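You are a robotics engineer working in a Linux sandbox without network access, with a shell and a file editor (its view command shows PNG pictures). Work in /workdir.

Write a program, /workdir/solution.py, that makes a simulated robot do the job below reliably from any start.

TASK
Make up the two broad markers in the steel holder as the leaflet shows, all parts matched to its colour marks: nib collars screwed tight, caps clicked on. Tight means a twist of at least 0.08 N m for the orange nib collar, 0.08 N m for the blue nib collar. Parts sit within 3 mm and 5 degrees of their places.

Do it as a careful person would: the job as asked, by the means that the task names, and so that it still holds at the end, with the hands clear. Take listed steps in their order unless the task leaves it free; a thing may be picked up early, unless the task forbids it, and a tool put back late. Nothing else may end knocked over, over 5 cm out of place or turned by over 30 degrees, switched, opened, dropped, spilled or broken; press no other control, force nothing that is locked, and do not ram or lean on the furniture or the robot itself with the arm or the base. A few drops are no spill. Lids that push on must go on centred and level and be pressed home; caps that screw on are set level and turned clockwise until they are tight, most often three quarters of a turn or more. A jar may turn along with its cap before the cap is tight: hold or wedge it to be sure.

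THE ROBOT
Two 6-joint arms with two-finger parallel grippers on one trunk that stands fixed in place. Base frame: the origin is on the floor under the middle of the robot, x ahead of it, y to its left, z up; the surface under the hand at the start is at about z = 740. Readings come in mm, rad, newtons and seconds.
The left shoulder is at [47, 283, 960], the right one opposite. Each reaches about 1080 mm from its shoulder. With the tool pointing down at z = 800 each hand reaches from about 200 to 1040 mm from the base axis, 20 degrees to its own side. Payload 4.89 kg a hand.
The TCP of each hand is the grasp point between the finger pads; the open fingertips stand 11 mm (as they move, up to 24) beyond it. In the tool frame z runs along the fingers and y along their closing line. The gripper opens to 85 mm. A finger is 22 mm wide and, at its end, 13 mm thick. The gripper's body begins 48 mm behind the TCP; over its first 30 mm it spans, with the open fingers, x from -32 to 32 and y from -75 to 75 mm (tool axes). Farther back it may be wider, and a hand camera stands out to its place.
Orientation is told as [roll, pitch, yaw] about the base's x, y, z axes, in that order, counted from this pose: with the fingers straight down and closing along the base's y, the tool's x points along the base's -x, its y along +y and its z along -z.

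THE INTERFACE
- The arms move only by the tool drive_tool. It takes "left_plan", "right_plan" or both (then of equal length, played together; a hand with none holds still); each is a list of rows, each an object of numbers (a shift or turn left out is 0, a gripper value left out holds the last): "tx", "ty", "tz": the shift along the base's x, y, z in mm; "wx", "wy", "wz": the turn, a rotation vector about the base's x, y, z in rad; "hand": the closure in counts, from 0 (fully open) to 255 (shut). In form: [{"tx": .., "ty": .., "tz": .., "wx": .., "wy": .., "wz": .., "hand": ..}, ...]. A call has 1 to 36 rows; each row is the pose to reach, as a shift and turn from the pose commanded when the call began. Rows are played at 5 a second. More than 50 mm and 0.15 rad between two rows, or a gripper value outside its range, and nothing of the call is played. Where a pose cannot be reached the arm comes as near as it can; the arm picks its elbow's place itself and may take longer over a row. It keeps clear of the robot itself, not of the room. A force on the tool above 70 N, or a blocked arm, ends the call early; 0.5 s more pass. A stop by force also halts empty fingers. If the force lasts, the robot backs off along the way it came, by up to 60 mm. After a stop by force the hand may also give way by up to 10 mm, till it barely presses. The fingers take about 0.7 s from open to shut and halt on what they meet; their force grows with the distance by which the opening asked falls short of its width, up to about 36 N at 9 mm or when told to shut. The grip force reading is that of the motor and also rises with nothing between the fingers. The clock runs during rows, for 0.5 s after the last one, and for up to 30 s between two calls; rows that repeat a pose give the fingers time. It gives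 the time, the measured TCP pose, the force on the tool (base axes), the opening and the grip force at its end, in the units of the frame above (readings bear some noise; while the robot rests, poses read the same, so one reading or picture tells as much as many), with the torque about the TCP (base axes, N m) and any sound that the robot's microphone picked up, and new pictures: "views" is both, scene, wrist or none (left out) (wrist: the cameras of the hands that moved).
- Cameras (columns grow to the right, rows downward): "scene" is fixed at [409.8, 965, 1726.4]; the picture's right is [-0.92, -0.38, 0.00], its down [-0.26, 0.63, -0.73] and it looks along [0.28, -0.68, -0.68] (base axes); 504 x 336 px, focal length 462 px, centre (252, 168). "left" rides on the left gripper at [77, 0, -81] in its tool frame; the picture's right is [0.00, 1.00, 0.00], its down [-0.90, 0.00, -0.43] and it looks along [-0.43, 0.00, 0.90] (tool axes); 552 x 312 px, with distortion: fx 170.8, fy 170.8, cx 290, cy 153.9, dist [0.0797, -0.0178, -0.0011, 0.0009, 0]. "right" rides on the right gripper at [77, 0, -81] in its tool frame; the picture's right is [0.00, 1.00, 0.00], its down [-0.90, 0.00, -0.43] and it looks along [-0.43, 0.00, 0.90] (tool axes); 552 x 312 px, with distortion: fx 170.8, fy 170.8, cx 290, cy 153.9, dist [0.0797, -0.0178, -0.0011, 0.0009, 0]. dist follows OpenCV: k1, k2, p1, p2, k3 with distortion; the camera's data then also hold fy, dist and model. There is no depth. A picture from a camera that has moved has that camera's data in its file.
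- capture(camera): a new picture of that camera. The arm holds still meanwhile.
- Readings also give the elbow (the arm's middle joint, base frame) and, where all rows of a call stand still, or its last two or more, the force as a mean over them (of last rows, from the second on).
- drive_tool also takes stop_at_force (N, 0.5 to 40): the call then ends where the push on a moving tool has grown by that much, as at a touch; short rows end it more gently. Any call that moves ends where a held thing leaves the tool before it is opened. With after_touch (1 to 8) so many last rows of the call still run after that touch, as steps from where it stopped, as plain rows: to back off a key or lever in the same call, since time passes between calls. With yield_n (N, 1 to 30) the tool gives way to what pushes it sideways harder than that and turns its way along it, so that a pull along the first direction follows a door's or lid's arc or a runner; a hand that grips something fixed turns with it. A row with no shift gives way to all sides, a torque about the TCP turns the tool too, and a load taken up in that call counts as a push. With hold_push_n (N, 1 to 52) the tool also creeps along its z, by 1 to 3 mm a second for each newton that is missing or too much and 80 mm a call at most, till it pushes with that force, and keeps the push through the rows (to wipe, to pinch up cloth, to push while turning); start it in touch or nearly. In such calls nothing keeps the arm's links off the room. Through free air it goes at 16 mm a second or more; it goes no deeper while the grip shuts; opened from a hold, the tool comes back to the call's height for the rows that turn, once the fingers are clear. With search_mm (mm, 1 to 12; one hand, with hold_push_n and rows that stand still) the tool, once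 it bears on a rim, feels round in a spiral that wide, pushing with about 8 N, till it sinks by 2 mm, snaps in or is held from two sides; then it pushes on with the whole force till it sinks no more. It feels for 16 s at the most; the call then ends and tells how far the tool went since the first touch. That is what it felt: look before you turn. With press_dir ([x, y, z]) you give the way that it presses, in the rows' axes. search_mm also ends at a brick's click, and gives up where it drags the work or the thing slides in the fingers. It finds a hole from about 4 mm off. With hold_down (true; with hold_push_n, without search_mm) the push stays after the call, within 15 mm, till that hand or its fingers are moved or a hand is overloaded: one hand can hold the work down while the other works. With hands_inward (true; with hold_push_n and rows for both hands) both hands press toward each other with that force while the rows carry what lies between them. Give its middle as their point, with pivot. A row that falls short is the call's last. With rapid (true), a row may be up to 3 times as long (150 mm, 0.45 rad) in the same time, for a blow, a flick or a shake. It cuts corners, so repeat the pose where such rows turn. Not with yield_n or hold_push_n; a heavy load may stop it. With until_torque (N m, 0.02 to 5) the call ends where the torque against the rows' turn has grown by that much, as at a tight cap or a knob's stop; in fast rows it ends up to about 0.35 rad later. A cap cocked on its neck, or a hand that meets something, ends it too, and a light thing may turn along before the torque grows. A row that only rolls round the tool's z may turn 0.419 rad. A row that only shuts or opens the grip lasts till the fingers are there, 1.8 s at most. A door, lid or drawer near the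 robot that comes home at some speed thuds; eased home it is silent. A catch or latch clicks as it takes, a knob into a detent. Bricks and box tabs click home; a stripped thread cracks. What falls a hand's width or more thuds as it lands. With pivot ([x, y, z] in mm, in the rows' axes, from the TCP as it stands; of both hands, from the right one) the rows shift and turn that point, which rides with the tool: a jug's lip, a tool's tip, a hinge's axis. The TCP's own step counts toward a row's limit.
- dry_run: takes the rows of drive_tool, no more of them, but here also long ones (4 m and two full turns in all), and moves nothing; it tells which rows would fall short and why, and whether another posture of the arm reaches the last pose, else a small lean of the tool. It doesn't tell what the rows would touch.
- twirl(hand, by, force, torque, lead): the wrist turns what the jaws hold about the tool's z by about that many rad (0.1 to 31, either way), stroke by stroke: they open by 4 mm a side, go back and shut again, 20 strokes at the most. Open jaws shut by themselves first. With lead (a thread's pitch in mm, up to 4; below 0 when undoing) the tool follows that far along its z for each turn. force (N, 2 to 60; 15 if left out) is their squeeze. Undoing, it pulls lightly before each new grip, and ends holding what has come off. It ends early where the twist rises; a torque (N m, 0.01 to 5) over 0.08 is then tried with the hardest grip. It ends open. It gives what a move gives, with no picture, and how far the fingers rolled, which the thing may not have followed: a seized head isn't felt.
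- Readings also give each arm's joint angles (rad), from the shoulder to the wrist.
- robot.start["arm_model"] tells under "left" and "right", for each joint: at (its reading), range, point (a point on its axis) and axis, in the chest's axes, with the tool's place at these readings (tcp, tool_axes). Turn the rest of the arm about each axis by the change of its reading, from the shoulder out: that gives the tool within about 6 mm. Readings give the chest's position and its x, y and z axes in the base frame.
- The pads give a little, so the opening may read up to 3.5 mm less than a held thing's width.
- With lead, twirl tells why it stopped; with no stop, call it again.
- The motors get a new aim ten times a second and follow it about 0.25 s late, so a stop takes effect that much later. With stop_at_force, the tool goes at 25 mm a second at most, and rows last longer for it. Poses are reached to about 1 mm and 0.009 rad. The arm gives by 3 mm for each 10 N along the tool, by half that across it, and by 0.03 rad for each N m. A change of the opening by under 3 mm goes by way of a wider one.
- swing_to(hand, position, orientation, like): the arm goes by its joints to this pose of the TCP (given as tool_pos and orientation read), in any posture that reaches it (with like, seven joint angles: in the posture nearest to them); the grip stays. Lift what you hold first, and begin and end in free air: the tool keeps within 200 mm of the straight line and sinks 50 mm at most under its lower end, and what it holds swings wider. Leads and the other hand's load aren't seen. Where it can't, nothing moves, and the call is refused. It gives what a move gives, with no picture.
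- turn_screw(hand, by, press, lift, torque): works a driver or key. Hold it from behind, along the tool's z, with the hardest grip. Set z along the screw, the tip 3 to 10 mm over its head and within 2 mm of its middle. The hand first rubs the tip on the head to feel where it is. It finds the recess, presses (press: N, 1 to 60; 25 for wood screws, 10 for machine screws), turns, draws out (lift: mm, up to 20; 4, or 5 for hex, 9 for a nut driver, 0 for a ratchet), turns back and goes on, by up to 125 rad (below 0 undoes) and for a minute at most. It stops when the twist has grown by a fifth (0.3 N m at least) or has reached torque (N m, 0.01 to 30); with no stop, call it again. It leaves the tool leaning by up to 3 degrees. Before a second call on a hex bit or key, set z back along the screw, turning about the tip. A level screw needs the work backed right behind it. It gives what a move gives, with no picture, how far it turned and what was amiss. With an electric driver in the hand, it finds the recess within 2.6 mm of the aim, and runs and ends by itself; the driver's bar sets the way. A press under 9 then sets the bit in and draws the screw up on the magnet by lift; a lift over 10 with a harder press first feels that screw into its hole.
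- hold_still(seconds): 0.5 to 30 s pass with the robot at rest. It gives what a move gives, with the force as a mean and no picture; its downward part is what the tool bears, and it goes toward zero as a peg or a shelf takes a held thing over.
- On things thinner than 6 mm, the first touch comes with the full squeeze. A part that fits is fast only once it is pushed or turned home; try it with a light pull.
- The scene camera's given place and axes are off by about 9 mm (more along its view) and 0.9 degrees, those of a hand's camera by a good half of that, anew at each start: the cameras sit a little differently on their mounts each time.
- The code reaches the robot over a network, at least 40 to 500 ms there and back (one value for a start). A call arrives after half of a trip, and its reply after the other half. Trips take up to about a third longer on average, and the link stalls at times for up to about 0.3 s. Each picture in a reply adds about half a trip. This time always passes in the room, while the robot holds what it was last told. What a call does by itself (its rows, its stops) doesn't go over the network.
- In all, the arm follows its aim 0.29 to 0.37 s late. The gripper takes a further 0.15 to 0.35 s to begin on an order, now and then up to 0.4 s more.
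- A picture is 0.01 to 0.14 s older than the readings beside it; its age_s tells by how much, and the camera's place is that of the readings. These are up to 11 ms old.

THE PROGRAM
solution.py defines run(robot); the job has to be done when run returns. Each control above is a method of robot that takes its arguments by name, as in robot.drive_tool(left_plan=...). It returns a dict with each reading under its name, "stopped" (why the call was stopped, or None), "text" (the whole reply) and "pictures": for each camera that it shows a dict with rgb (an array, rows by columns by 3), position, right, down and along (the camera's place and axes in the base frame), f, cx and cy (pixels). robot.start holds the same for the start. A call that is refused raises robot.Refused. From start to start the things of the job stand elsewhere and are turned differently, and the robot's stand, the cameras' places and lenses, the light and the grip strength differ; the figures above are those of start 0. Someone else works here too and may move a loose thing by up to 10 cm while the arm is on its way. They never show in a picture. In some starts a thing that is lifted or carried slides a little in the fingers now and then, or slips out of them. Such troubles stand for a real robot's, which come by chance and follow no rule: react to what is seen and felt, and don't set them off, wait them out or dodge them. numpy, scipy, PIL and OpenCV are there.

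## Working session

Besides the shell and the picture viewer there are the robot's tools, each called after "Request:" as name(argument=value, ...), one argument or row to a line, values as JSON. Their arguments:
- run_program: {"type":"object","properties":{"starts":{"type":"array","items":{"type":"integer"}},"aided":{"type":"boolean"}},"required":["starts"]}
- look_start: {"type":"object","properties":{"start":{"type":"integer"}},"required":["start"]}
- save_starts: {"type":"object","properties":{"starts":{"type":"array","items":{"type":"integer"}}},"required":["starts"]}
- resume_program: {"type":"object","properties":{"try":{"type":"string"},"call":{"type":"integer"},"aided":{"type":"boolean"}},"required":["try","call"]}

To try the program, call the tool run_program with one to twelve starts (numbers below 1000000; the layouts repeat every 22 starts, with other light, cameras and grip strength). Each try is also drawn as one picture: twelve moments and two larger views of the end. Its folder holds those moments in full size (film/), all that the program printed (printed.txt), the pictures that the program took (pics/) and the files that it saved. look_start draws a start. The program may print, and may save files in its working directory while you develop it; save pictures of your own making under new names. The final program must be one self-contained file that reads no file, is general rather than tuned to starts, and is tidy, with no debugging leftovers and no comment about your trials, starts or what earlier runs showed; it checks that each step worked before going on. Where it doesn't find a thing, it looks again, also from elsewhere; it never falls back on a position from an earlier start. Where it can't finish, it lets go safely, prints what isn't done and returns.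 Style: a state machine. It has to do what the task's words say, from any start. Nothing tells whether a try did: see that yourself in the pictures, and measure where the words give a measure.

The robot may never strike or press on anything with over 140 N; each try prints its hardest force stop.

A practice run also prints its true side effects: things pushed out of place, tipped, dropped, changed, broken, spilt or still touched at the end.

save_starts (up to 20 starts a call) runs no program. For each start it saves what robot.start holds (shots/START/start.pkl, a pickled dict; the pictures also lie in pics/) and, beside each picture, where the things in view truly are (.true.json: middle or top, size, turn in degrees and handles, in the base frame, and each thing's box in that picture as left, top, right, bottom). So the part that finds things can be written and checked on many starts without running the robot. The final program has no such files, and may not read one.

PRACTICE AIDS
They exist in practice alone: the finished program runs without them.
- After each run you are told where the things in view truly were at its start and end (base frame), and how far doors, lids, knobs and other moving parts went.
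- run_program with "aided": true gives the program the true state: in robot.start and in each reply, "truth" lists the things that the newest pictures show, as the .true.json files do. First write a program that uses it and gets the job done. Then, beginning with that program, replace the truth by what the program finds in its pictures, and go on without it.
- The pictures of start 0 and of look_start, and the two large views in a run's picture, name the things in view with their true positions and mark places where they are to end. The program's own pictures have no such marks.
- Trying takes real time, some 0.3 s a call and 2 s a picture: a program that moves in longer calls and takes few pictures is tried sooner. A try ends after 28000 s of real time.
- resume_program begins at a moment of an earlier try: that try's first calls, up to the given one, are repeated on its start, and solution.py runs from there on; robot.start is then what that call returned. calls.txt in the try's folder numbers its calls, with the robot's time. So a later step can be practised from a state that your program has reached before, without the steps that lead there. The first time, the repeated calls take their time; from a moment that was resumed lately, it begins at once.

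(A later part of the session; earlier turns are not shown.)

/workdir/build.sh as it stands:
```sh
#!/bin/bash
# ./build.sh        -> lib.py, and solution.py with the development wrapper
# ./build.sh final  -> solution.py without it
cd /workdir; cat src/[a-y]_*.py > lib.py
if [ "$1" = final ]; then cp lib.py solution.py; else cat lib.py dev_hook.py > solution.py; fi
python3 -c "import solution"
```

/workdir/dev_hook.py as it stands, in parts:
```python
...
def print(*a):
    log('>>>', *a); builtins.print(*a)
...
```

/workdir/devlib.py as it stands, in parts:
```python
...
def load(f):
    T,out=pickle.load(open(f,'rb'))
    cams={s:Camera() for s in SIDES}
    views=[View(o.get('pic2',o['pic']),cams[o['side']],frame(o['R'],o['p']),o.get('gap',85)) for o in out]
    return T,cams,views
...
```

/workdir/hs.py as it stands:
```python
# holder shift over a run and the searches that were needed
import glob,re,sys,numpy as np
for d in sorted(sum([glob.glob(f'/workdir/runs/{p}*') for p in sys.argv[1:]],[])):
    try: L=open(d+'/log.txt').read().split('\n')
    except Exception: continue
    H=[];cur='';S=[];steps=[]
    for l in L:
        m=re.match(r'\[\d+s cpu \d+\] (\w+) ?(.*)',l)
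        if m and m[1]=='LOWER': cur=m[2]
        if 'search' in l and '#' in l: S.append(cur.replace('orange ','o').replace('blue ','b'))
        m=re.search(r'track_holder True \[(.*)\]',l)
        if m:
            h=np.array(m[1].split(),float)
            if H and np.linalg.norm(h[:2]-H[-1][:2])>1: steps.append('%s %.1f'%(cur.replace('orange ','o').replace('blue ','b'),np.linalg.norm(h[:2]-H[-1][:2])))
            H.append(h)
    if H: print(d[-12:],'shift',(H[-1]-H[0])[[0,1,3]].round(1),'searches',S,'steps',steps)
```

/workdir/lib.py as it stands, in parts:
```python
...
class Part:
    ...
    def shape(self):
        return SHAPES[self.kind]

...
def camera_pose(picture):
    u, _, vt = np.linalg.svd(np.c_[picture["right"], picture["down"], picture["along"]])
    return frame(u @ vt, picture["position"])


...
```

Request:
run_program(
  starts=[141,152,153,154,155,156,157,158,159,160,161,162],
)

```text
start 141: the program ran to its end; ended at 927 s after 299 calls; force stops 0; side effects: none; picture: runs/032_start141/film.png
truly, at the start (base frame, mm): orange marker barrel middle [647.0, -89.0, 793.0], turned -164.0 degrees; orange ink cartridge middle [841.0, -57.0, 798.0], turned -90.0 degrees; blue marker barrel middle [962.0, 78.0, 756.0], turned -171.0 degrees; blue ink cartridge middle [841.0, 7.0, 798.0], turned -90.0 degrees; orange nib collar middle [877.0, 272.0, 753.0], turned -154.0 degrees; orange broad marker cap middle [620.0, -149.0, 758.0], turned -161.0 degrees; blue nib collar middle [802.0, -303.0, 767.0], turned -150.0 degrees; blue broad marker cap middle [783.0, 299.0, 758.0], turned 135.0 degrees; steel marker holder middle [726.0, -25.0, 766.0], turned -90.0 degrees; marker project board middle [766.0, -25.0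, 757.0], turned -90.0 degrees
truly, at the end (base frame, mm): orange marker barrel middle [726.0, 15.0, 801.0], turned 180.0 degrees; blue marker barrel middle [726.0, -65.0, 801.0], turned 89.0 degrees; orange nib collar middle [726.0, 15.0, 863.0], turned 100.0 degrees; orange broad marker cap middle [726.0, 15.0, 879.0], turned -160.0 degrees; blue nib collar middle [726.0, -65.0, 863.0], turned -152.0 degrees; blue broad marker cap middle [726.0, -65.0, 879.0], turned 135.0 degrees
the blue barrel has slid in the fingers
both markers are made up
clock 927 calls 299 pics 66 cpu 102

start 152: the program ran to its end; ended at 854 s after 245 calls; force stops 0; side effects: none; picture: runs/032_start152/film.png
truly, at the start (base frame, mm): orange marker barrel middle [917.0, -104.0, 785.0], turned 90.0 degrees; orange ink cartridge middle [841.0, 43.0, 798.0], turned -90.0 degrees; blue marker barrel middle [647.0, 233.0, 793.0], turned -73.0 degrees; blue ink cartridge middle [841.0, 107.0, 798.0], turned -90.0 degrees; orange nib collar middle [700.0, 203.0, 775.0], turned 34.0 degrees; orange broad marker cap middle [673.0, -82.0, 766.0], turned 25.0 degrees; blue nib collar middle [615.0, -79.0, 767.0], turned 153.0 degrees; blue broad marker cap middle [824.0, -36.0, 766.0], turned -75.0 degrees; steel marker holder middle [726.0, 75.0, 766.0], turned -90.0 degrees; marker project board middle [766.0, 75.0, 757.0], turned -90.0 degrees
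truly, at the end (base frame, mm): orange marker barrel middle [727.0, 115.0, 801.0], turned 89.0 degrees; blue marker barrel middle [726.0, 35.0, 801.0], turned -1.0 degrees; orange nib collar middle [727.0, 115.0, 863.0], turned 59.0 degrees; orange broad marker cap middle [727.0, 115.0, 879.0], turned 55.0 degrees; blue nib collar middle [726.0, 35.0, 863.0], turned 148.0 degrees; blue broad marker cap middle [726.0, 35.0, 879.0], turned -106.0 degrees
both markers are made up
clock 853 calls 245 pics 63 cpu 89

start 153: the program ran to its end; ended at 883 s after 254 calls; force stops 0; side effects: none; picture: runs/032_start153/film.png
truly, at the start (base frame, mm): orange marker barrel middle [717.0, -183.0, 793.0], turned -166.0 degrees; orange ink cartridge middle [841.0, -57.0, 798.0], turned -90.0 degrees; blue marker barrel middle [923.0, 55.0, 785.0], turned 19.0 degrees; blue ink cartridge middle [841.0, 7.0, 798.0], turned -90.0 degrees; orange nib collar middle [695.0, 186.0, 775.0], turned -115.0 degrees; orange broad marker cap middle [922.0, -79.0, 758.0], turned 25.0 degrees; blue nib collar middle [646.0, -84.0, 775.0], turned 176.0 degrees; blue broad marker cap middle [809.0, 180.0, 766.0], turned 53.0 degrees; steel marker holder middle [726.0, -25.0, 766.0], turned -90.0 degrees; marker project board middle [766.0, -25.0, 757.0], turned -90.0 degrees
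truly, at the end (base frame, mm): orange marker barrel middle [726.0, 15.0, 801.0], turned 178.0 degrees; blue marker barrel middle [725.0, -66.0, 801.0], turned -91.0 degrees; orange nib collar middle [726.0, 15.0, 863.0], turned -107.0 degrees; orange broad marker cap middle [726.0, 15.0, 879.0], turned 21.0 degrees; blue nib collar middle [725.0, -66.0, 863.0], turned 152.0 degrees; blue broad marker cap middle [725.0, -66.0, 879.0], turned 22.0 degrees
the blue cap has slid in the fingers
both markers are made up
clock 883 calls 254 pics 63 cpu 84

start 154: the program ran to its end; ended at 850 s after 255 calls; force stops 0; side effects: none; picture: runs/032_start154/film.png
truly, at the start (base frame, mm): orange marker barrel middle [719.0, -227.0, 756.0], turned 170.0 degrees; orange ink cartridge middle [841.0, 43.0, 798.0], turned -90.0 degrees; blue marker barrel middle [781.0, -117.0, 793.0], turned -15.0 degrees; blue ink cartridge middle [841.0, 107.0, 798.0], turned -90.0 degrees; orange nib collar middle [664.0, 360.0, 767.0], turned 64.0 degrees; orange broad marker cap middle [795.0, 115.0, 766.0], turned 117.0 degrees; blue nib collar middle [918.0, -33.0, 767.0], turned -174.0 degrees; blue broad marker cap middle [612.0, 207.0, 758.0], turned 75.0 degrees; steel marker holder middle [726.0, 75.0, 766.0], turned -90.0 degrees; marker project board middle [766.0, 75.0, 757.0], turned -90.0 degrees
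truly, at the end (base frame, mm): orange marker barrel middle [727.0, 115.0, 801.0], turned -92.0 degrees; blue marker barrel middle [726.0, 36.0, 801.0], turned 90.0 degrees; orange nib collar middle [727.0, 115.0, 863.0], turned 61.0 degrees; orange broad marker cap middle [727.0, 115.0, 879.0], turned -72.0 degrees; blue nib collar middle [726.0, 36.0, 863.0], turned -179.0 degrees; blue broad marker cap middle [726.0, 36.0, 879.0], turned 70.0 degrees
both markers are made up
clock 850 calls 255 pics 63 cpu 93

start 155: the program ran to its end; ended at 765 s after 240 calls; force stops 0; side effects: none; picture: runs/032_start155/film.png
truly, at the start (base frame, mm): orange marker barrel middle [652.0, -44.0, 793.0], turned 0.0 degrees; orange ink cartridge middle [841.0, 93.0, 798.0], turned -90.0 degrees; blue marker barrel middle [887.0, 337.0, 793.0], turned 94.0 degrees; blue ink cartridge middle [841.0, 157.0, 798.0], turned -90.0 degrees; orange nib collar middle [871.0, 281.0, 775.0], turned 173.0 degrees; orange broad marker cap middle [732.0, -173.0, 758.0], turned 99.0 degrees; blue nib collar middle [935.0, 45.0, 767.0], turned -144.0 degrees; blue broad marker cap middle [925.0, 135.0, 758.0], turned 153.0 degrees; steel marker holder middle [726.0, 125.0, 766.0], turned -90.0 degrees
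truly, at the end (base frame, mm): orange marker barrel middle [727.0, 165.0, 801.0], turned -1.0 degrees; blue marker barrel middle [726.0, 85.0, 801.0], turned 88.0 degrees; orange nib collar middle [727.0, 165.0, 863.0], turned 179.0 degrees; orange broad marker cap middle [727.0, 165.0, 879.0], turned 127.0 degrees; blue nib collar middle [726.0, 85.0, 863.0], turned -136.0 degrees; blue broad marker cap middle [726.0, 85.0, 879.0], turned 158.0 degrees
both markers are made up
clock 765 calls 240 pics 63 cpu 85

start 156: the program ran to its end; ended at 970 s after 284 calls; force stops 0; side effects: none; picture: runs/032_start156/film.png
truly, at the start (base frame, mm): orange marker barrel middle [741.0, -319.0, 785.0], turned -94.0 degrees; orange ink cartridge middle [841.0, -57.0, 798.0], turned -90.0 degrees; blue marker barrel middle [684.0, 163.0, 793.0], turned -105.0 degrees; blue ink cartridge middle [841.0, 7.0, 798.0], turned -90.0 degrees; orange nib collar middle [750.0, 137.0, 775.0], turned -179.0 degrees; orange broad marker cap middle [600.0, -83.0, 754.0], turned 84.0 degrees; blue nib collar middle [787.0, -39.0, 775.0], turned -173.0 degrees; blue broad marker cap middle [885.0, 172.0, 766.0], turned 172.0 degrees; steel marker holder middle [726.0, -25.0, 766.0], turned -90.0 degrees; marker project board middle [766.0, -25.0, 757.0], turned -90.0 degrees
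truly, at the end (base frame, mm): orange marker barrel middle [726.0, 15.0, 801.0], turned -91.0 degrees; blue marker barrel middle [725.0, -65.0, 801.0], turned 178.0 degrees; orange nib collar middle [726.0, 15.0, 863.0], turned -165.0 degrees; orange broad marker cap middle [726.0, 15.0, 879.0], turned -135.0 degrees; blue nib collar middle [725.0, -65.0, 863.0], turned -12.0 degrees; blue broad marker cap middle [725.0, -65.0, 879.0], turned 176.0 degrees
the blue barrel has slid in the fingers
the blue collar is no longer where it was
both markers are made up
clock 969 calls 284 pics 65 cpu 91

start 157: the program ran to its end; ended at 967 s after 301 calls; force stops 0; side effects: none; picture: runs/032_start157/film.png
truly, at the start (base frame, mm): orange marker barrel middle [786.0, -152.0, 793.0], turned 30.0 degrees; orange ink cartridge middle [841.0, -57.0, 798.0], turned -90.0 degrees; blue marker barrel middle [955.0, 112.0, 756.0], turned -173.0 degrees; blue ink cartridge middle [841.0, 7.0, 798.0], turned -90.0 degrees; orange nib collar middle [642.0, 78.0, 775.0], turned 94.0 degrees; orange broad marker cap middle [931.0, -76.0, 758.0], turned -58.0 degrees; blue nib collar middle [667.0, -236.0, 775.0], turned 68.0 degrees; blue broad marker cap middle [916.0, -199.0, 755.0], turned 90.0 degrees; steel marker holder middle [726.0, -25.0, 766.0], turned -90.0 degrees
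truly, at the end (base frame, mm): orange marker barrel middle [726.0, 15.0, 801.0], turned -2.0 degrees; blue marker barrel middle [726.0, -65.0, 801.0], turned -2.0 degrees; orange nib collar middle [726.0, 15.0, 863.0], turned 117.0 degrees; orange broad marker cap middle [726.0, 15.0, 879.0], turned -71.0 degrees; blue nib collar middle [726.0, -65.0, 863.0], turned 60.0 degrees; blue broad marker cap middle [726.0, -65.0, 879.0], turned 33.0 degrees
both markers are made up
clock 967 calls 301 pics 69 cpu 90

start 158: the program ran to its end; ended at 865 s after 251 calls; force stops 0; side effects: none; picture: runs/032_start158/film.png
truly, at the start (base frame, mm): orange marker barrel middle [757.0, -242.0, 756.0], turned 178.0 degrees; orange ink cartridge middle [891.0, 43.0, 798.0], turned -90.0 degrees; blue marker barrel middle [835.0, 211.0, 793.0], turned -156.0 degrees; blue ink cartridge middle [891.0, 107.0, 798.0], turned -90.0 degrees; orange nib collar middle [712.0, 361.0, 755.0], turned -7.0 degrees; orange broad marker cap middle [925.0, -45.0, 766.0], turned 165.0 degrees; blue nib collar middle [932.0, 137.0, 775.0], turned 179.0 degrees; blue broad marker cap middle [694.0, 152.0, 766.0], turned 66.0 degrees; steel marker holder middle [776.0, 75.0, 766.0], turned -90.0 degrees
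truly, at the end (base frame, mm): orange marker barrel middle [776.0, 115.0, 801.0], turned -91.0 degrees; blue marker barrel middle [776.0, 35.0, 801.0], turned 178.0 degrees; orange nib collar middle [776.0, 115.0, 863.0], turned -131.0 degrees; orange broad marker cap middle [776.0, 115.0, 879.0], turned 159.0 degrees; blue nib collar middle [776.0, 35.0, 863.0], turned 180.0 degrees; blue broad marker cap middle [776.0, 35.0, 879.0], turned 32.0 degrees
the blue barrel has slid in the fingers
both markers are made up
clock 865 calls 251 pics 63 cpu 88

start 159: the program ran to its end; ended at 803 s after 240 calls; force stops 0; side effects: none; picture: runs/032_start159/film.png
truly, at the start (base frame, mm): orange marker barrel middle [673.0, 272.0, 793.0], turned -39.0 degrees; orange ink cartridge middle [841.0, 93.0, 798.0], turned -90.0 degrees; blue marker barrel middle [749.0, 386.0, 785.0], turned 56.0 degrees; blue ink cartridge middle [841.0, 157.0, 798.0], turned -90.0 degrees; orange nib collar middle [608.0, 63.0, 767.0], turned -34.0 degrees; orange broad marker cap middle [756.0, -78.0, 766.0], turned -34.0 degrees; blue nib collar middle [647.0, 4.0, 775.0], turned -61.0 degrees; blue broad marker cap middle [637.0, 153.0, 766.0], turned 107.0 degrees; steel marker holder middle [726.0, 125.0, 766.0], turned -90.0 degrees
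truly, at the end (base frame, mm): orange marker barrel middle [726.0, 165.0, 801.0], turned -2.0 degrees; blue marker barrel middle [725.0, 85.0, 801.0], turned 0.0 degrees; orange nib collar middle [726.0, 165.0, 863.0], turned -18.0 degrees; orange broad marker cap middle [726.0, 165.0, 879.0], turned -12.0 degrees; blue nib collar middle [725.0, 85.0, 863.0], turned -44.0 degrees; blue broad marker cap middle [725.0, 85.0, 879.0], turned 45.0 degrees
both markers are made up
clock 802 calls 240 pics 63 cpu 84

start 160: the program ran to its end; ended at 906 s after 241 calls; force stops 0; side effects: none; picture: runs/032_start160/film.png
truly, at the start (base frame, mm): orange marker barrel middle [920.0, -127.0, 785.0], turned -42.0 degrees; orange ink cartridge middle [841.0, -57.0, 798.0], turned -90.0 degrees; blue marker barrel middle [852.0, -176.0, 793.0], turned 125.0 degrees; blue ink cartridge middle [841.0, 7.0, 798.0], turned -90.0 degrees; orange nib collar middle [839.0, 61.0, 775.0], turned -39.0 degrees; orange broad marker cap middle [672.0, -153.0, 766.0], turned -128.0 degrees; blue nib collar middle [931.0, -27.0, 767.0], turned -29.0 degrees; blue broad marker cap middle [614.0, -160.0, 758.0], turned -42.0 degrees; steel marker holder middle [726.0, -25.0, 766.0], turned -90.0 degrees; marker project board middle [766.0, -25.0, 757.0], turned -90.0 degrees
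truly, at the end (base frame, mm): orange marker barrel middle [726.0, 15.0, 801.0], turned -92.0 degrees; blue marker barrel middle [726.0, -65.0, 801.0], turned 178.0 degrees; orange nib collar middle [726.0, 15.0, 863.0], turned 27.0 degrees; orange broad marker cap middle [726.0, 15.0, 879.0], turned -172.0 degrees; blue nib collar middle [726.0, -65.0, 863.0], turned -51.0 degrees; blue broad marker cap middle [726.0, -65.0, 879.0], turned -45.0 degrees
both markers are made up
clock 906 calls 241 pics 63 cpu 91

start 161: the program ran to its end; ended at 846 s after 265 calls; force stops 0; side effects: none; picture: runs/032_start161/film.png
truly, at the start (base frame, mm): orange marker barrel middle [854.0, -348.0, 785.0], turned -33.0 degrees; orange ink cartridge middle [891.0, -107.0, 798.0], turned -90.0 degrees; blue marker barrel middle [657.0, 116.0, 785.0], turned -155.0 degrees; blue ink cartridge middle [891.0, -43.0, 798.0], turned -90.0 degrees; orange nib collar middle [796.0, 86.0, 775.0], turned 89.0 degrees; orange broad marker cap middle [886.0, 3.0, 766.0], turned -30.0 degrees; blue nib collar middle [1009.0, -225.0, 753.0], turned -98.0 degrees; blue broad marker cap middle [857.0, 177.0, 755.0], turned 178.0 degrees; steel marker holder middle [776.0, -75.0, 766.0], turned -90.0 degrees; marker project board middle [816.0, -75.0, 757.0], turned -90.0 degrees
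truly, at the end (base frame, mm): orange marker barrel middle [777.0, -36.0, 801.0], turned -2.0 degrees; blue marker barrel middle [776.0, -115.0, 801.0], turned -91.0 degrees; orange nib collar middle [777.0, -36.0, 863.0], turned 101.0 degrees; orange broad marker cap middle [777.0, -36.0, 879.0], turned 0.0 degrees; blue nib collar middle [776.0, -115.0, 863.0], turned -77.0 degrees; blue broad marker cap middle [776.0, -115.0, 879.0], turned 17.0 degrees
the blue barrel has slid in the fingers
both markers are made up
clock 846 calls 265 pics 66 cpu 91

start 162: the program ran to its end; ended at 927 s after 260 calls; force stops 0; side effects: none; picture: runs/032_start162/film.png
truly, at the start (base frame, mm): orange marker barrel middle [849.0, -53.0, 793.0], turned 149.0 degrees; orange ink cartridge middle [841.0, 43.0, 798.0], turned -90.0 degrees; blue marker barrel middle [764.0, 363.0, 756.0], turned 164.0 degrees; blue ink cartridge middle [841.0, 107.0, 798.0], turned -90.0 degrees; orange nib collar middle [692.0, 363.0, 755.0], turned -4.0 degrees; orange broad marker cap middle [944.0, 50.0, 758.0], turned -155.0 degrees; blue nib collar middle [662.0, 132.0, 775.0], turned -101.0 degrees; blue broad marker cap middle [930.0, -31.0, 758.0], turned 148.0 degrees; steel marker holder middle [726.0, 75.0, 766.0], turned -90.0 degrees; marker project board middle [766.0, 75.0, 757.0], turned -90.0 degrees
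truly, at the end (base frame, mm): orange marker barrel middle [727.0, 115.0, 801.0], turned 88.0 degrees; blue marker barrel middle [726.0, 34.0, 801.0], turned 91.0 degrees; orange broad marker cap middle [727.0, 115.0, 879.0], turned -134.0 degrees; blue nib collar middle [726.0, 34.0, 863.0], turned -94.0 degrees; blue broad marker cap middle [726.0, 34.0, 879.0], turned 130.0 degrees
the blue collar is no longer where it was
both markers are made up
clock 927 calls 260 pics 65 cpu 99
```

```bash
cd /workdir; python3 hs.py 031 032; ./build.sh final; cp solution.py tmp/sol_033.py; python3 -m pyflakes solution.py 2>&1 | head; wc -l solution.py; grep -n -E "open\(|pickle|truth|start [0-9]|TODO|debug" solution.py; grep -n '#' solution.py | grep -v -- '-----'
```

```text
031_start140 shift [ 0.   0.6 -0.5] searches ['ocollar'] steps []
031_start141 shift [-0.1 -0.4 -0.5] searches ['ocollar'] steps []
031_start142 shift [ 0.  -0.4 -0.5] searches ['ocollar'] steps []
031_start143 shift [ 0.1 -0.5 -0.6] searches ['bcollar'] steps []
031_start144 shift [ 0.6 -0.2 -0.4] searches ['ocollar'] steps []
031_start145 shift [-0.3  0.3 -0.8] searches [] steps []
031_start146 shift [-0.2  0.1 -0.7] searches ['bcollar'] steps []
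031_start147 shift [-0.1  0.  -0.6] searches [] steps []
031_start148 shift [ 0.2 -0.3 -0.5] searches ['bcollar'] steps []
031_start149 shift [-0.4 -0.4 -0.7] searches ['ocollar'] steps []
031_start150 shift [ 0.1  0.1 -0.7] searches [] steps []
031_start151 shift [-0.6 -0.1 -0.3] searches ['ocollar'] steps []
032_start141 shift [-0.1  0.  -0.8] searches ['ocollar'] steps []
032_start152 shift [-0.3  0.  -0.6] searches [] steps []
032_start153 shift [-0.6  0.2 -0.8] searches ['ocollar', 'bcap'] steps []
032_start154 shift [-0.1  0.7 -0.7] searches ['bcollar'] steps []
032_start155 shift [ 0.   0.3 -0.7] searches [] steps []
032_start156 shift [-0.5 -0.2 -0.8] searches [] steps []
032_start157 shift [ 0.1  0.2 -0.6] searches ['ocollar'] steps []
032_start158 shift [ 0.6 -0.1 -0.5] searches [] steps []
032_start159 shift [ 0.1 -0.1 -0.7] searches ['bcollar'] steps []
032_start160 shift [ 0.1 -0.2 -0.6] searches [] steps []
032_start161 shift [-0.1 -0.1 -0.3] searches ['bcollar'] steps []
032_start162 shift [ 0.6  0.1 -0.4] searches ['ocollar'] steps []
python3.13: No module named pyflakes
2033 solution.py
113:OUTLINE_INSET = 0.4  # the colour seems to end this far inside a part's surface
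210:# seat: height of the foot over the holder's top when in place; entry: how far it sinks from the first
211:# possible touch; play: how far over its seat it may stand once it has gone in; hold: the stretch of
212:# the axis that the pads may bear on; leans: how it can come to rest
266:    views: list = field(default_factory=list)  # the pictures since it last moved
268:    misses: list = field(default_factory=list)  # camera place and own place, whenever a picture failed to show it
361:        self.bare = self.free.copy()  # free of known parts as well
664:PROPPED_LEAN = np.radians(55)  # of a part that has fallen against something
937:        if part.kind == "cartridge" and not part.standing:  # its sides fit wherever it lies along them
1177:        # a way is a list of points to pass, each with the share of the turn that is made by then
1407:        variety = 2.0 * max(part.failures - 1, 0)  # so that what has failed is not tried over and over
1479:BLANKET = Solid(np.zeros(3), 0.0, (3000, 3000), TABLE_GUESS + 110)  # covers whatever may stand unseen on the table
1482:CARRY_SPEED, SAFE_STRIP = 0.4, (-60, 120)  # the strip runs across the table, before and behind the holder
1570:CALIBRATION_VIEWS = [(1.5, 0.8), (0, 0.7), (0, 1.3), (-1.4, 1.15), (-2.5, 1.15)]  # bearing and elevation
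1576:# what may become of a held part: slides down, swings between the pads, and how much better that must fit
1579:SLIDE_HANDICAP = 0.003  # for each mm
1602:            except Exception as trouble:  # whatever went wrong, no hand may be left holding a part
1791:        if part.kind == "cartridge" and abs(part.axis[2]) < 0.03:  # so thin that the fingertips need all the depth
```

Request:
run_program(
  starts=[163,164,165,166,167,168,169,170,171,172,173,174],
)

```text
start 163: the program ran to its end; ended at 938 s after 290 calls; force stops 0; side effects: none; picture: runs/033_start163/film.png
truly, at the start (base frame, mm): orange marker barrel middle [647.0, -89.0, 793.0], turned -164.0 degrees; orange ink cartridge middle [841.0, -57.0, 798.0], turned -90.0 degrees; blue marker barrel middle [962.0, 78.0, 756.0], turned -171.0 degrees; blue ink cartridge middle [841.0, 7.0, 798.0], turned -90.0 degrees; orange nib collar middle [877.0, 272.0, 753.0], turned -154.0 degrees; orange broad marker cap middle [620.0, -149.0, 758.0], turned -161.0 degrees; blue nib collar middle [802.0, -303.0, 767.0], turned -150.0 degrees; blue broad marker cap middle [783.0, 299.0, 758.0], turned 135.0 degrees; steel marker holder middle [726.0, -25.0, 766.0], turned -90.0 degrees; marker project board middle [766.0, -25.0, 757.0], turned -90.0 degrees
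truly, at the end (base frame, mm): orange marker barrel middle [727.0, 15.0, 801.0], turned 179.0 degrees; blue marker barrel middle [726.0, -65.0, 801.0], turned 89.0 degrees; orange nib collar middle [727.0, 15.0, 863.0], turned 104.0 degrees; orange broad marker cap middle [727.0, 15.0, 879.0], turned -157.0 degrees; blue nib collar middle [726.0, -65.0, 863.0], turned -150.0 degrees; blue broad marker cap middle [726.0, -65.0, 879.0], turned 138.0 degrees
both markers are made up

start 164: the program ran to its end; ended at 867 s after 271 calls; force stops 0; side effects: none; picture: runs/033_start164/film.png
truly, at the start (base frame, mm): orange marker barrel middle [654.0, 171.0, 793.0], turned -75.0 degrees; orange ink cartridge middle [841.0, -57.0, 798.0], turned -90.0 degrees; blue marker barrel middle [825.0, 267.0, 785.0], turned -175.0 degrees; blue ink cartridge middle [841.0, 7.0, 798.0], turned -90.0 degrees; orange nib collar middle [877.0, 6.0, 775.0], turned -174.0 degrees; orange broad marker cap middle [823.0, 60.0, 766.0], turned 78.0 degrees; blue nib collar middle [761.0, -313.0, 767.0], turned 112.0 degrees; blue broad marker cap middle [618.0, -6.0, 762.0], turned -128.0 degrees; steel marker holder middle [726.0, -25.0, 766.0], turned -90.0 degrees; marker project board middle [766.0, -25.0, 757.0], turned -90.0 degrees
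truly, at the end (base frame, mm): orange marker barrel middle [727.0, 15.0, 801.0], turned -92.0 degrees; blue marker barrel middle [725.0, -65.0, 801.0], turned 89.0 degrees; orange nib collar middle [727.0, 15.0, 863.0], turned 178.0 degrees; orange broad marker cap middle [727.0, 15.0, 879.0], turned 87.0 degrees; blue nib collar middle [725.0, -65.0, 863.0], turned 120.0 degrees; blue broad marker cap middle [725.0, -65.0, 879.0], turned -133.0 degrees
the orange cap is no longer where it was
both markers are made up

start 165: the program ran to its end; ended at 767 s after 243 calls; force stops 0; side effects: none; picture: runs/033_start165/film.png
truly, at the start (base frame, mm): orange marker barrel middle [929.0, 147.0, 785.0], turned 9.0 degrees; orange ink cartridge middle [841.0, -7.0, 798.0], turned -90.0 degrees; blue marker barrel middle [640.0, 107.0, 793.0], turned -107.0 degrees; blue ink cartridge middle [841.0, 57.0, 798.0], turned -90.0 degrees; orange nib collar middle [805.0, 247.0, 775.0], turned 6.0 degrees; orange broad marker cap middle [889.0, 13.0, 766.0], turned 179.0 degrees; blue nib collar middle [784.0, -110.0, 775.0], turned -115.0 degrees; blue broad marker cap middle [854.0, -160.0, 766.0], turned 158.0 degrees; steel marker holder middle [726.0, 25.0, 766.0], turned -90.0 degrees; marker project board middle [766.0, 25.0, 757.0], turned -90.0 degrees
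truly, at the end (base frame, mm): orange marker barrel middle [727.0, 65.0, 801.0], turned -2.0 degrees; blue marker barrel middle [726.0, -15.0, 801.0], turned 180.0 degrees; orange nib collar middle [727.0, 65.0, 863.0], turned 12.0 degrees; orange broad marker cap middle [727.0, 65.0, 879.0], turned -170.0 degrees; blue nib collar middle [726.0, -15.0, 863.0], turned -135.0 degrees; blue broad marker cap middle [726.0, -15.0, 879.0], turned 143.0 degrees
both markers are made up

start 166: the program ran to its end; ended at 1828 s after 498 calls; force stops 0; side effects: none; picture: runs/033_start166/film.png
truly, at the start (base frame, mm): orange marker barrel middle [766.0, 217.0, 793.0], turned 11.0 degrees; orange ink cartridge middle [841.0, 43.0, 798.0], turned -90.0 degrees; blue marker barrel middle [771.0, 282.0, 793.0], turned 17.0 degrees; blue ink cartridge middle [841.0, 107.0, 798.0], turned -90.0 degrees; orange nib collar middle [718.0, 394.0, 767.0], turned 23.0 degrees; orange broad marker cap middle [667.0, 52.0, 766.0], turned 87.0 degrees; blue nib collar middle [789.0, 37.0, 775.0], turned -178.0 degrees; blue broad marker cap middle [801.0, 115.0, 766.0], turned -87.0 degrees; steel marker holder middle [726.0, 75.0, 766.0], turned -90.0 degrees; marker project board middle [766.0, 75.0, 757.0], turned -90.0 degrees
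truly, at the end (base frame, mm): orange marker barrel middle [726.0, 115.0, 801.0], turned 89.0 degrees; blue marker barrel middle [726.0, 35.0, 801.0], turned -89.0 degrees; orange nib collar middle [726.0, 115.0, 863.0], turned 15.0 degrees; orange broad marker cap middle [726.0, 115.0, 879.0], turned 98.0 degrees; blue nib collar middle [726.0, 35.0, 863.0], turned -179.0 degrees; blue broad marker cap middle [773.0, 68.0, 763.0], turned 1.0 degrees
transfer: the blue cap left the fingers
not done: blue cap

start 167: the program ran to its end; ended at 800 s after 250 calls; force stops 0; side effects: none; picture: runs/033_start167/film.png
truly, at the start (base frame, mm): orange marker barrel middle [879.0, -283.0, 756.0], turned 179.0 degrees; orange ink cartridge middle [891.0, -7.0, 798.0], turned -90.0 degrees; blue marker barrel middle [715.0, 205.0, 793.0], turned -64.0 degrees; blue ink cartridge middle [891.0, 57.0, 798.0], turned -90.0 degrees; orange nib collar middle [917.0, 116.0, 775.0], turned -102.0 degrees; orange broad marker cap middle [973.0, -15.0, 758.0], turned 42.0 degrees; blue nib collar middle [866.0, -86.0, 775.0], turned -78.0 degrees; blue broad marker cap middle [915.0, 278.0, 755.0], turned 3.0 degrees; steel marker holder middle [776.0, 25.0, 766.0], turned -90.0 degrees
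truly, at the end (base frame, mm): orange marker barrel middle [777.0, 65.0, 801.0], turned -92.0 degrees; blue marker barrel middle [775.0, -15.0, 801.0], turned 178.0 degrees; orange nib collar middle [777.0, 65.0, 863.0], turned -136.0 degrees; orange broad marker cap middle [777.0, 65.0, 879.0], turned 30.0 degrees; blue nib collar middle [775.0, -15.0, 863.0], turned -92.0 degrees; blue broad marker cap middle [775.0, -15.0, 879.0], turned -46.0 degrees
the blue barrel has slid in the fingers
both markers are made up

start 168: the program ran to its end; ended at 806 s after 241 calls; force stops 0; side effects: none; picture: runs/033_start168/film.png
truly, at the start (base frame, mm): orange marker barrel middle [610.0, -100.0, 785.0], turned -126.0 degrees; orange ink cartridge middle [841.0, -57.0, 798.0], turned -90.0 degrees; blue marker barrel middle [830.0, 82.0, 793.0], turned 76.0 degrees; blue ink cartridge middle [841.0, 7.0, 798.0], turned -90.0 degrees; orange nib collar middle [660.0, 182.0, 775.0], turned -92.0 degrees; orange broad marker cap middle [761.0, -178.0, 766.0], turned -74.0 degrees; blue nib collar middle [932.0, 48.0, 767.0], turned 77.0 degrees; blue broad marker cap middle [772.0, 114.0, 766.0], turned 113.0 degrees; steel marker holder middle [726.0, -25.0, 766.0], turned -90.0 degrees; marker project board middle [766.0, -25.0, 757.0], turned -90.0 degrees
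truly, at the end (base frame, mm): orange marker barrel middle [727.0, 15.0, 801.0], turned -90.0 degrees; blue marker barrel middle [726.0, -65.0, 801.0], turned -2.0 degrees; orange nib collar middle [727.0, 15.0, 863.0], turned -74.0 degrees; orange broad marker cap middle [727.0, 15.0, 879.0], turned -90.0 degrees; blue nib collar middle [726.0, -65.0, 863.0], turned 90.0 degrees; blue broad marker cap middle [726.0, -65.0, 879.0], turned 131.0 degrees
both markers are made up

start 169: the program ran to its end; ended at 754 s after 233 calls; force stops 0; side effects: none; picture: runs/033_start169/film.png
truly, at the start (base frame, mm): orange marker barrel middle [798.0, 38.0, 793.0], turned -109.0 degrees; orange ink cartridge middle [841.0, 43.0, 798.0], turned -90.0 degrees; blue marker barrel middle [675.0, 248.0, 793.0], turned -108.0 degrees; blue ink cartridge middle [841.0, 107.0, 798.0], turned -90.0 degrees; orange nib collar middle [609.0, 122.0, 767.0], turned 103.0 degrees; orange broad marker cap middle [795.0, -37.0, 766.0], turned -80.0 degrees; blue nib collar middle [724.0, -60.0, 775.0], turned -28.0 degrees; blue broad marker cap middle [725.0, 366.0, 758.0], turned 70.0 degrees; steel marker holder middle [726.0, 75.0, 766.0], turned -90.0 degrees
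truly, at the end (base frame, mm): orange marker barrel middle [727.0, 115.0, 801.0], turned -92.0 degrees; blue marker barrel middle [726.0, 35.0, 801.0], turned 179.0 degrees; orange nib collar middle [727.0, 115.0, 863.0], turned 117.0 degrees; orange broad marker cap middle [727.0, 115.0, 879.0], turned -82.0 degrees; blue nib collar middle [726.0, 35.0, 863.0], turned 1.0 degrees; blue broad marker cap middle [726.0, 35.0, 879.0], turned 62.0 degrees
the blue cap is no longer where it was
both markers are made up

start 170: the program ran to its end; ended at 899 s after 269 calls; force stops 0; side effects: none; picture: runs/033_start170/film.png
truly, at the start (base frame, mm): orange marker barrel middle [655.0, -197.0, 793.0], turned -2.0 degrees; orange ink cartridge middle [841.0, -7.0, 798.0], turned -90.0 degrees; blue marker barrel middle [942.0, 49.0, 756.0], turned 128.0 degrees; blue ink cartridge middle [841.0, 57.0, 798.0], turned -90.0 degrees; orange nib collar middle [723.0, 237.0, 775.0], turned 5.0 degrees; orange broad marker cap middle [653.0, 174.0, 766.0], turned 121.0 degrees; blue nib collar middle [612.0, 111.0, 767.0], turned 7.0 degrees; blue broad marker cap middle [852.0, 114.0, 766.0], turned 149.0 degrees; steel marker holder middle [726.0, 25.0, 766.0], turned -90.0 degrees
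truly, at the end (base frame, mm): orange marker barrel middle [726.0, 65.0, 801.0], turned -1.0 degrees; blue marker barrel middle [725.0, -16.0, 801.0], turned -1.0 degrees; orange nib collar middle [726.0, 65.0, 863.0], turned 1.0 degrees; orange broad marker cap middle [726.0, 65.0, 879.0], turned 132.0 degrees; blue nib collar middle [725.0, -16.0, 863.0], turned 15.0 degrees; blue broad marker cap middle [725.0, -16.0, 879.0], turned -109.0 degrees
both markers are made up

start 171: the program ran to its end; ended at 727 s after 235 calls; force stops 0; side effects: none; picture: runs/033_start171/film.png
truly, at the start (base frame, mm): orange marker barrel middle [973.0, 239.0, 785.0], turned 22.0 degrees; orange ink cartridge middle [891.0, 93.0, 798.0], turned -90.0 degrees; blue marker barrel middle [708.0, 211.0, 793.0], turned -13.0 degrees; blue ink cartridge middle [891.0, 157.0, 798.0], turned -90.0 degrees; orange nib collar middle [939.0, 301.0, 775.0], turned 105.0 degrees; orange broad marker cap middle [690.0, 144.0, 766.0], turned 29.0 degrees; blue nib collar middle [660.0, -17.0, 767.0], turned 93.0 degrees; blue broad marker cap middle [822.0, -80.0, 766.0], turned 116.0 degrees; steel marker holder middle [776.0, 125.0, 766.0], turned -90.0 degrees; marker project board middle [816.0, 125.0, 757.0], turned -90.0 degrees
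truly, at the end (base frame, mm): orange marker barrel middle [776.0, 165.0, 801.0], turned 1.0 degrees; blue marker barrel middle [776.0, 85.0, 801.0], turned -92.0 degrees; orange nib collar middle [776.0, 165.0, 863.0], turned 107.0 degrees; orange broad marker cap middle [776.0, 165.0, 879.0], turned 71.0 degrees; blue nib collar middle [776.0, 85.0, 863.0], turned 94.0 degrees; blue broad marker cap middle [776.0, 85.0, 879.0], turned 136.0 degrees
both markers are made up

start 172: the program ran to its end; ended at 755 s after 234 calls; force stops 0; side effects: none; picture: runs/033_start172/film.png
truly, at the start (base frame, mm): orange marker barrel middle [892.0, 101.0, 793.0], turned -54.0 degrees; orange ink cartridge middle [841.0, 43.0, 798.0], turned -90.0 degrees; blue marker barrel middle [752.0, 197.0, 793.0], turned -107.0 degrees; blue ink cartridge middle [841.0, 107.0, 798.0], turned -90.0 degrees; orange nib collar middle [652.0, -21.0, 775.0], turned -1.0 degrees; orange broad marker cap middle [850.0, -15.0, 766.0], turned 178.0 degrees; blue nib collar middle [747.0, -151.0, 775.0], turned 95.0 degrees; blue broad marker cap middle [676.0, 304.0, 766.0], turned 64.0 degrees; steel marker holder middle [726.0, 75.0, 766.0], turned -90.0 degrees; marker project board middle [766.0, 75.0, 757.0], turned -90.0 degrees
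truly, at the end (base frame, mm): orange marker barrel middle [726.0, 115.0, 801.0], turned -92.0 degrees; blue marker barrel middle [725.0, 34.0, 801.0], turned 89.0 degrees; orange nib collar middle [726.0, 115.0, 863.0], turned 27.0 degrees; orange broad marker cap middle [726.0, 115.0, 879.0], turned 91.0 degrees; blue nib collar middle [725.0, 34.0, 863.0], turned 87.0 degrees; blue broad marker cap middle [725.0, 34.0, 879.0], turned 60.0 degrees
both markers are made up

start 173: the program ran to its end; ended at 750 s after 244 calls; force stops 0; side effects: none; picture: runs/033_start173/film.png
truly, at the start (base frame, mm): orange marker barrel middle [833.0, -293.0, 793.0], turned 42.0 degrees; orange ink cartridge middle [841.0, -107.0, 798.0], turned -90.0 degrees; blue marker barrel middle [659.0, -153.0, 793.0], turned 167.0 degrees; blue ink cartridge middle [841.0, -43.0, 798.0], turned -90.0 degrees; orange nib collar middle [832.0, 150.0, 775.0], turned -32.0 degrees; orange broad marker cap middle [620.0, 6.0, 758.0], turned 14.0 degrees; blue nib collar middle [881.0, -59.0, 775.0], turned -62.0 degrees; blue broad marker cap middle [614.0, -65.0, 755.0], turned -93.0 degrees; steel marker holder middle [726.0, -75.0, 766.0], turned -90.0 degrees
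truly, at the end (base frame, mm): orange marker barrel middle [726.0, -35.0, 801.0], turned -1.0 degrees; blue marker barrel middle [725.0, -115.0, 801.0], turned 89.0 degrees; blue ink cartridge middle [726.0, -115.0, 808.0], turned -63.0 degrees; orange nib collar middle [726.0, -35.0, 863.0], turned -19.0 degrees; orange broad marker cap middle [726.0, -35.0, 879.0], turned 10.0 degrees; blue nib collar middle [725.0, -115.0, 863.0], turned -64.0 degrees; blue broad marker cap middle [725.0, -115.0, 879.0], turned 149.0 degrees
both markers are made up

start 174: the program ran to its end; ended at 836 s after 269 calls; force stops 0; side effects: none; picture: runs/033_start174/film.png
truly, at the start (base frame, mm): orange marker barrel middle [917.0, -104.0, 785.0], turned 90.0 degrees; orange ink cartridge middle [841.0, 43.0, 798.0], turned -90.0 degrees; blue marker barrel middle [647.0, 233.0, 793.0], turned -73.0 degrees; blue ink cartridge middle [841.0, 107.0, 798.0], turned -90.0 degrees; orange nib collar middle [700.0, 203.0, 775.0], turned 34.0 degrees; orange broad marker cap middle [673.0, -82.0, 766.0], turned 25.0 degrees; blue nib collar middle [615.0, -79.0, 767.0], turned 153.0 degrees; blue broad marker cap middle [824.0, -36.0, 766.0], turned -75.0 degrees; steel marker holder middle [726.0, 75.0, 766.0], turned -90.0 degrees
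truly, at the end (base frame, mm): orange marker barrel middle [727.0, 115.0, 801.0], turned 90.0 degrees; blue marker barrel middle [726.0, 35.0, 801.0], turned -1.0 degrees; orange nib collar middle [727.0, 115.0, 863.0], turned 66.0 degrees; orange broad marker cap middle [727.0, 115.0, 879.0], turned 60.0 degrees; blue nib collar middle [726.0, 35.0, 863.0], turned 146.0 degrees; blue broad marker cap middle [726.0, 35.0, 879.0], turned -76.0 degrees
the blue barrel has slid in the fingers
lower: the orange collar stopped 10 mm too high
both markers are made up
```

View /workdir/runs/033_start166/film.png

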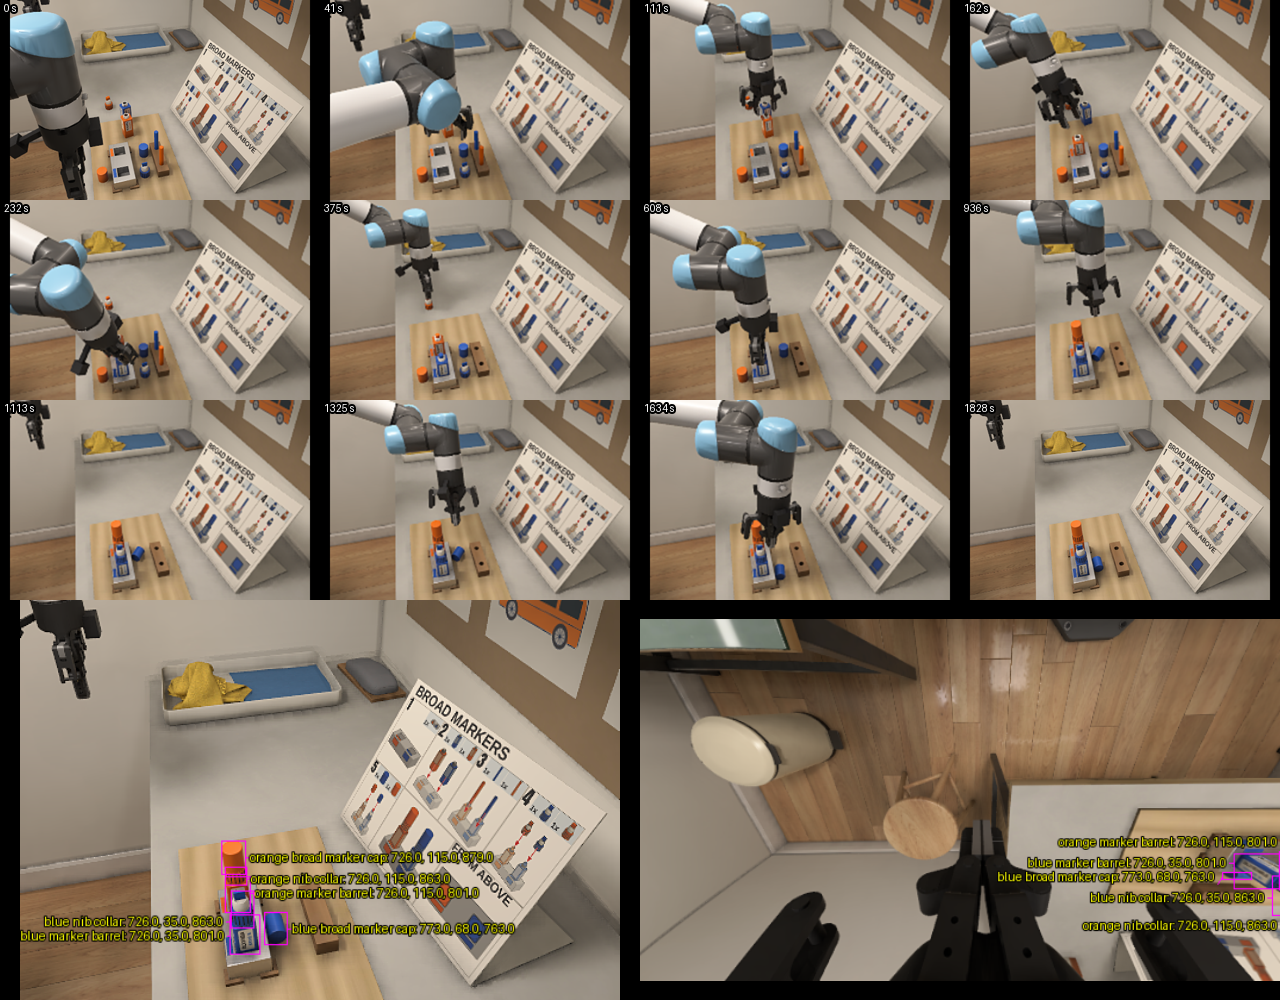

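```bash
cd /workdir; ls runs/033_start166; sed -n 225,330p runs/033_start166/calls.txt | cut -c1-200; ls runs/033_start166/pics | grep png | tail -60 | tr '\n' ' '; cat sheet.py
```

```text
calls.txt
film
film.png
pics
printed.txt
solution.py
225 709.8 s drive_tool
226 713.2 s drive_tool
227 715.6 s drive_tool
228 717.1 s drive_tool
229 719.2 s drive_tool
230 723.5 s drive_tool
231 726.4 s drive_tool
232 727.2 s drive_tool
233 731.1 s drive_tool
234 731.9 s drive_tool
235 734.0 s drive_tool
236 738.3 s drive_tool
237 742.6 s drive_tool
238 743.4 s drive_tool
239 744.9 s drive_tool
240 749.1 s drive_tool
241 753.6 s drive_tool
242 755.2 s drive_tool
243 756.1 s drive_tool
244 757.5 s drive_tool
245 761.8 s drive_tool
246 763.5 s drive_tool
247 768.6 s drive_tool
248 769.5 s drive_tool
249 784.7 s drive_tool
250 789.6 s drive_tool
251 793.9 s drive_tool
252 794.8 s drive_tool
253 817.6 s drive_tool
254 819.7 s drive_tool
255 820.6 s drive_tool
256 822.9 s drive_tool
257 826.0 s drive_tool
258 830.7 s drive_tool
259 831.5 s drive_tool
260 836.1 s drive_tool
261 837.0 s drive_tool
262 839.0 s drive_tool
263 843.3 s drive_tool
264 847.6 s drive_tool
265 848.5 s drive_tool
266 849.7 s drive_tool
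267 854.0 s drive_tool
268 858.3 s drive_tool
269 860.0 s drive_tool
270 860.9 s drive_tool
271 862.3 s drive_tool
272 866.5 s drive_tool
273 868.2 s drive_tool
274 873.1 s drive_tool
275 874.0 s drive_tool
276 887.5 s drive_tool
277 892.4 s drive_tool
278 896.2 s drive_tool
279 897.1 s drive_tool
280 916.2 s drive_tool
281 919.7 s drive_tool
282 920.5 s drive_tool
283 922.9 s drive_tool
284 926.0 s drive_tool
285 930.7 s drive_tool
286 931.5 s drive_tool
287 936.0 s drive_tool
288 936.8 s drive_tool
289 939.1 s drive_tool
290 943.4 s drive_tool
291 947.8 s drive_tool
292 948.6 s drive_tool
293 950.0 s drive_tool
294 954.3 s drive_tool
295 958.6 s drive_tool
296 960.2 s drive_tool
297 961.1 s drive_tool
298 973.5 s drive_tool
299 977.2 s drive_tool
300 978.0 s drive_tool
301 998.5 s drive_tool
302 1002.0 s drive_tool
303 1004.3 s drive_tool
304 1007.5 s drive_tool
305 1011.9 s drive_tool
306 1012.8 s drive_tool
307 1017.2 s drive_tool
308 1018.0 s drive_tool
309 1020.0 s drive_tool
310 1024.2 s drive_tool
311 1028.5 s drive_tool
312 1029.4 s drive_tool
313 1030.7 s drive_tool
314 1035.0 s drive_tool
315 1039.3 s drive_tool
316 1041.0 s drive_tool
317 1041.8 s drive_tool
318 1056.3 s drive_tool
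319 1059.9 s drive_tool
320 1060.8 s drive_tool
321 1075.6 s drive_tool
322 1079.1 s drive_tool
323 1081.4 s drive_tool
324 1084.5 s drive_tool
325 1089.2 s drive_tool
326 1090.1 s drive_tool
327 1094.5 s drive_tool
328 1095.3 s drive_tool
329 1097.5 s drive_tool
330 1101.8 s drive_tool
287_left.png 292_right.png 297_left.png 304_left.png 307_left.png 311_right.png 316_left.png 321_right.png 326_left.png 333_left.png 336_left.png 340_right.png 345_left.png 348_left.png 355_left.png 357_left.png 361_right.png 366_left.png 370_left.png 376_left.png 378_left.png 382_right.png 388_left.png 391_left.png 398_left.png 400_left.png 404_right.png 409_left.png 412_left.png 420_left.png 422_left.png 426_right.png 431_left.png 434_left.png 442_left.png 444_left.png 448_right.png 452_left.png 456_left.png 460_left.png 465_left.png 467_left.png 471_right.png 475_left.png 480_left.png 483_left.png 491_left.png 495_left.png 499_right.png 502_right.png 513_left.png 517_right.png 519_right.png 522_right.png 535_left.png 539_right.png 541_right.png 544_right.png 553_right.png 556_right.png import cv2,numpy as np,sys
def sheet(files,out,cols,scale=1,crop=None):
    ims=[cv2.imread(f) for f in files]
    if crop: ims=[i[crop[1]:crop[3],crop[0]:crop[2]] for i in ims]
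    ims=[cv2.resize(i,None,fx=scale,fy=scale,interpolation=cv2.INTER_CUBIC) for i in ims]
    h=max(i.shape[0] for i in ims);w=max(i.shape[1] for i in ims)
    rows=(len(ims)+cols-1)//cols
    S=np.zeros((rows*h,cols*w,3),np.uint8)
    for k,i in enumerate(ims):
        S[k//cols*h:k//cols*h+i.shape[0],k%cols*w:k%cols*w+i.shape[1]]=i
    cv2.imwrite(out,S)
if __name__=='__main__':
    out=sys.argv[1];cols=int(sys.argv[2]);scale=float(sys.argv[3]);sheet(sys.argv[4:],out,cols,scale)
```

```bash
cd /workdir; ls runs/033_start166/pics | grep png | sed -n 55,80p | tr '\n' ' '; cd runs/033_start166/pics; python3 - <<'E'
import glob,json,cv2,numpy as np
fs=sorted(glob.glob('*.png'),key=lambda f:int(f.split('_')[0]))
fs=[f for f in fs if int(f.split('_')[0])>225]
out=[]
for f in fs:
    j=json.load(open(f[:-4]+'.json'))
    if not out: print(j)
    c=j.get('camera',j)
    pos=np.array(c['position']);R=np.c_[c['right'],c['down'],c['along']]
    if pos[2]>990: continue
    im=cv2.imread(f)
    # top-down resampling at z=763
    g=np.stack(np.meshgrid(np.linspace(215,-65,200),np.linspace(880,700,130)),-1)
    P=np.dstack([g[...,1],g[...,0],np.full(g.shape[:2],765.)])
    l=(P-pos)@R;x=l[...,:2]/l[...,2:];k=c['dist'];r2=(x**2).sum(-1,keepdims=True);x=x*(1+k[0]*r2+k[1]*r2**2)
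    px=(x*c['f']+(c['cx'],c['cy'])).astype(np.float32)
    t=cv2.remap(im,px,None,cv2.INTER_CUBIC);cv2.putText(t,f[:-4],(2,12),0,0.4,(0,255,255));out.append(t)
print(len(out))
cols=6;out+= [0*out[0]]*(-len(out)%cols)
cv2.imwrite('/workdir/tmp/gap166.png',np.vstack([np.hstack(out[i:i+cols]) for i in range(0,len(out),cols)]))
E
```

```text
234_left.png 236_left.png 242_left.png 256_left.png 258_left.png 260_left.png 263_left.png 265_left.png 275_left.png 277_left.png 281_right.png 287_left.png 292_right.png 297_left.png 304_left.png 307_left.png 311_right.png 316_left.png 321_right.png 326_left.png 333_left.png 336_left.png 340_right.png 345_left.png 348_left.png 355_left.png {'position': [591.2, 35.2, 991.1], 'right': [0.0058, 1.0, 0.0006], 'down': [0.701, -0.0045, 0.7132], 'along': [0.7131, -0.0037, -0.701], 'f': 170.8, 'cx': 290.0, 'cy': 153.9, 'fy': 170.8, 'dist': [0.0797, -0.0178, -0.0011, 0.0009, 0], 'model': 'radial', 'age_s': 0.047}
{'position': [643.1, -70.8, 991.6], 'right': [-0.7063, 0.7079, 0.0036], 'down': [0.4996, 0.4949, 0.711], 'along': [0.5016, 0.5039, -0.7032], 'f': 170.8, 'cx': 290.0, 'cy': 153.9, 'fy': 170.8, 'dist': [0.0797, -0.0178, -0.0011, 0.0009, 0], 'model': 'radial', 'age_s': 0.038}
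{'position': [621.4, 52.8, 935.8], 'right': [0.9695, -0.0286, 0.2435], 'down': [-0.0761, -0.9792, 0.188], 'along': [0.2331, -0.2008, -0.9515], 'f': 170.8, 'cx': 290.0, 'cy': 153.9, 'fy': 170.8, 'dist': [0.0797, -0.0178, -0.0011, 0.0009, 0], 'model': 'radial', 'age_s': 0.023}
43
```

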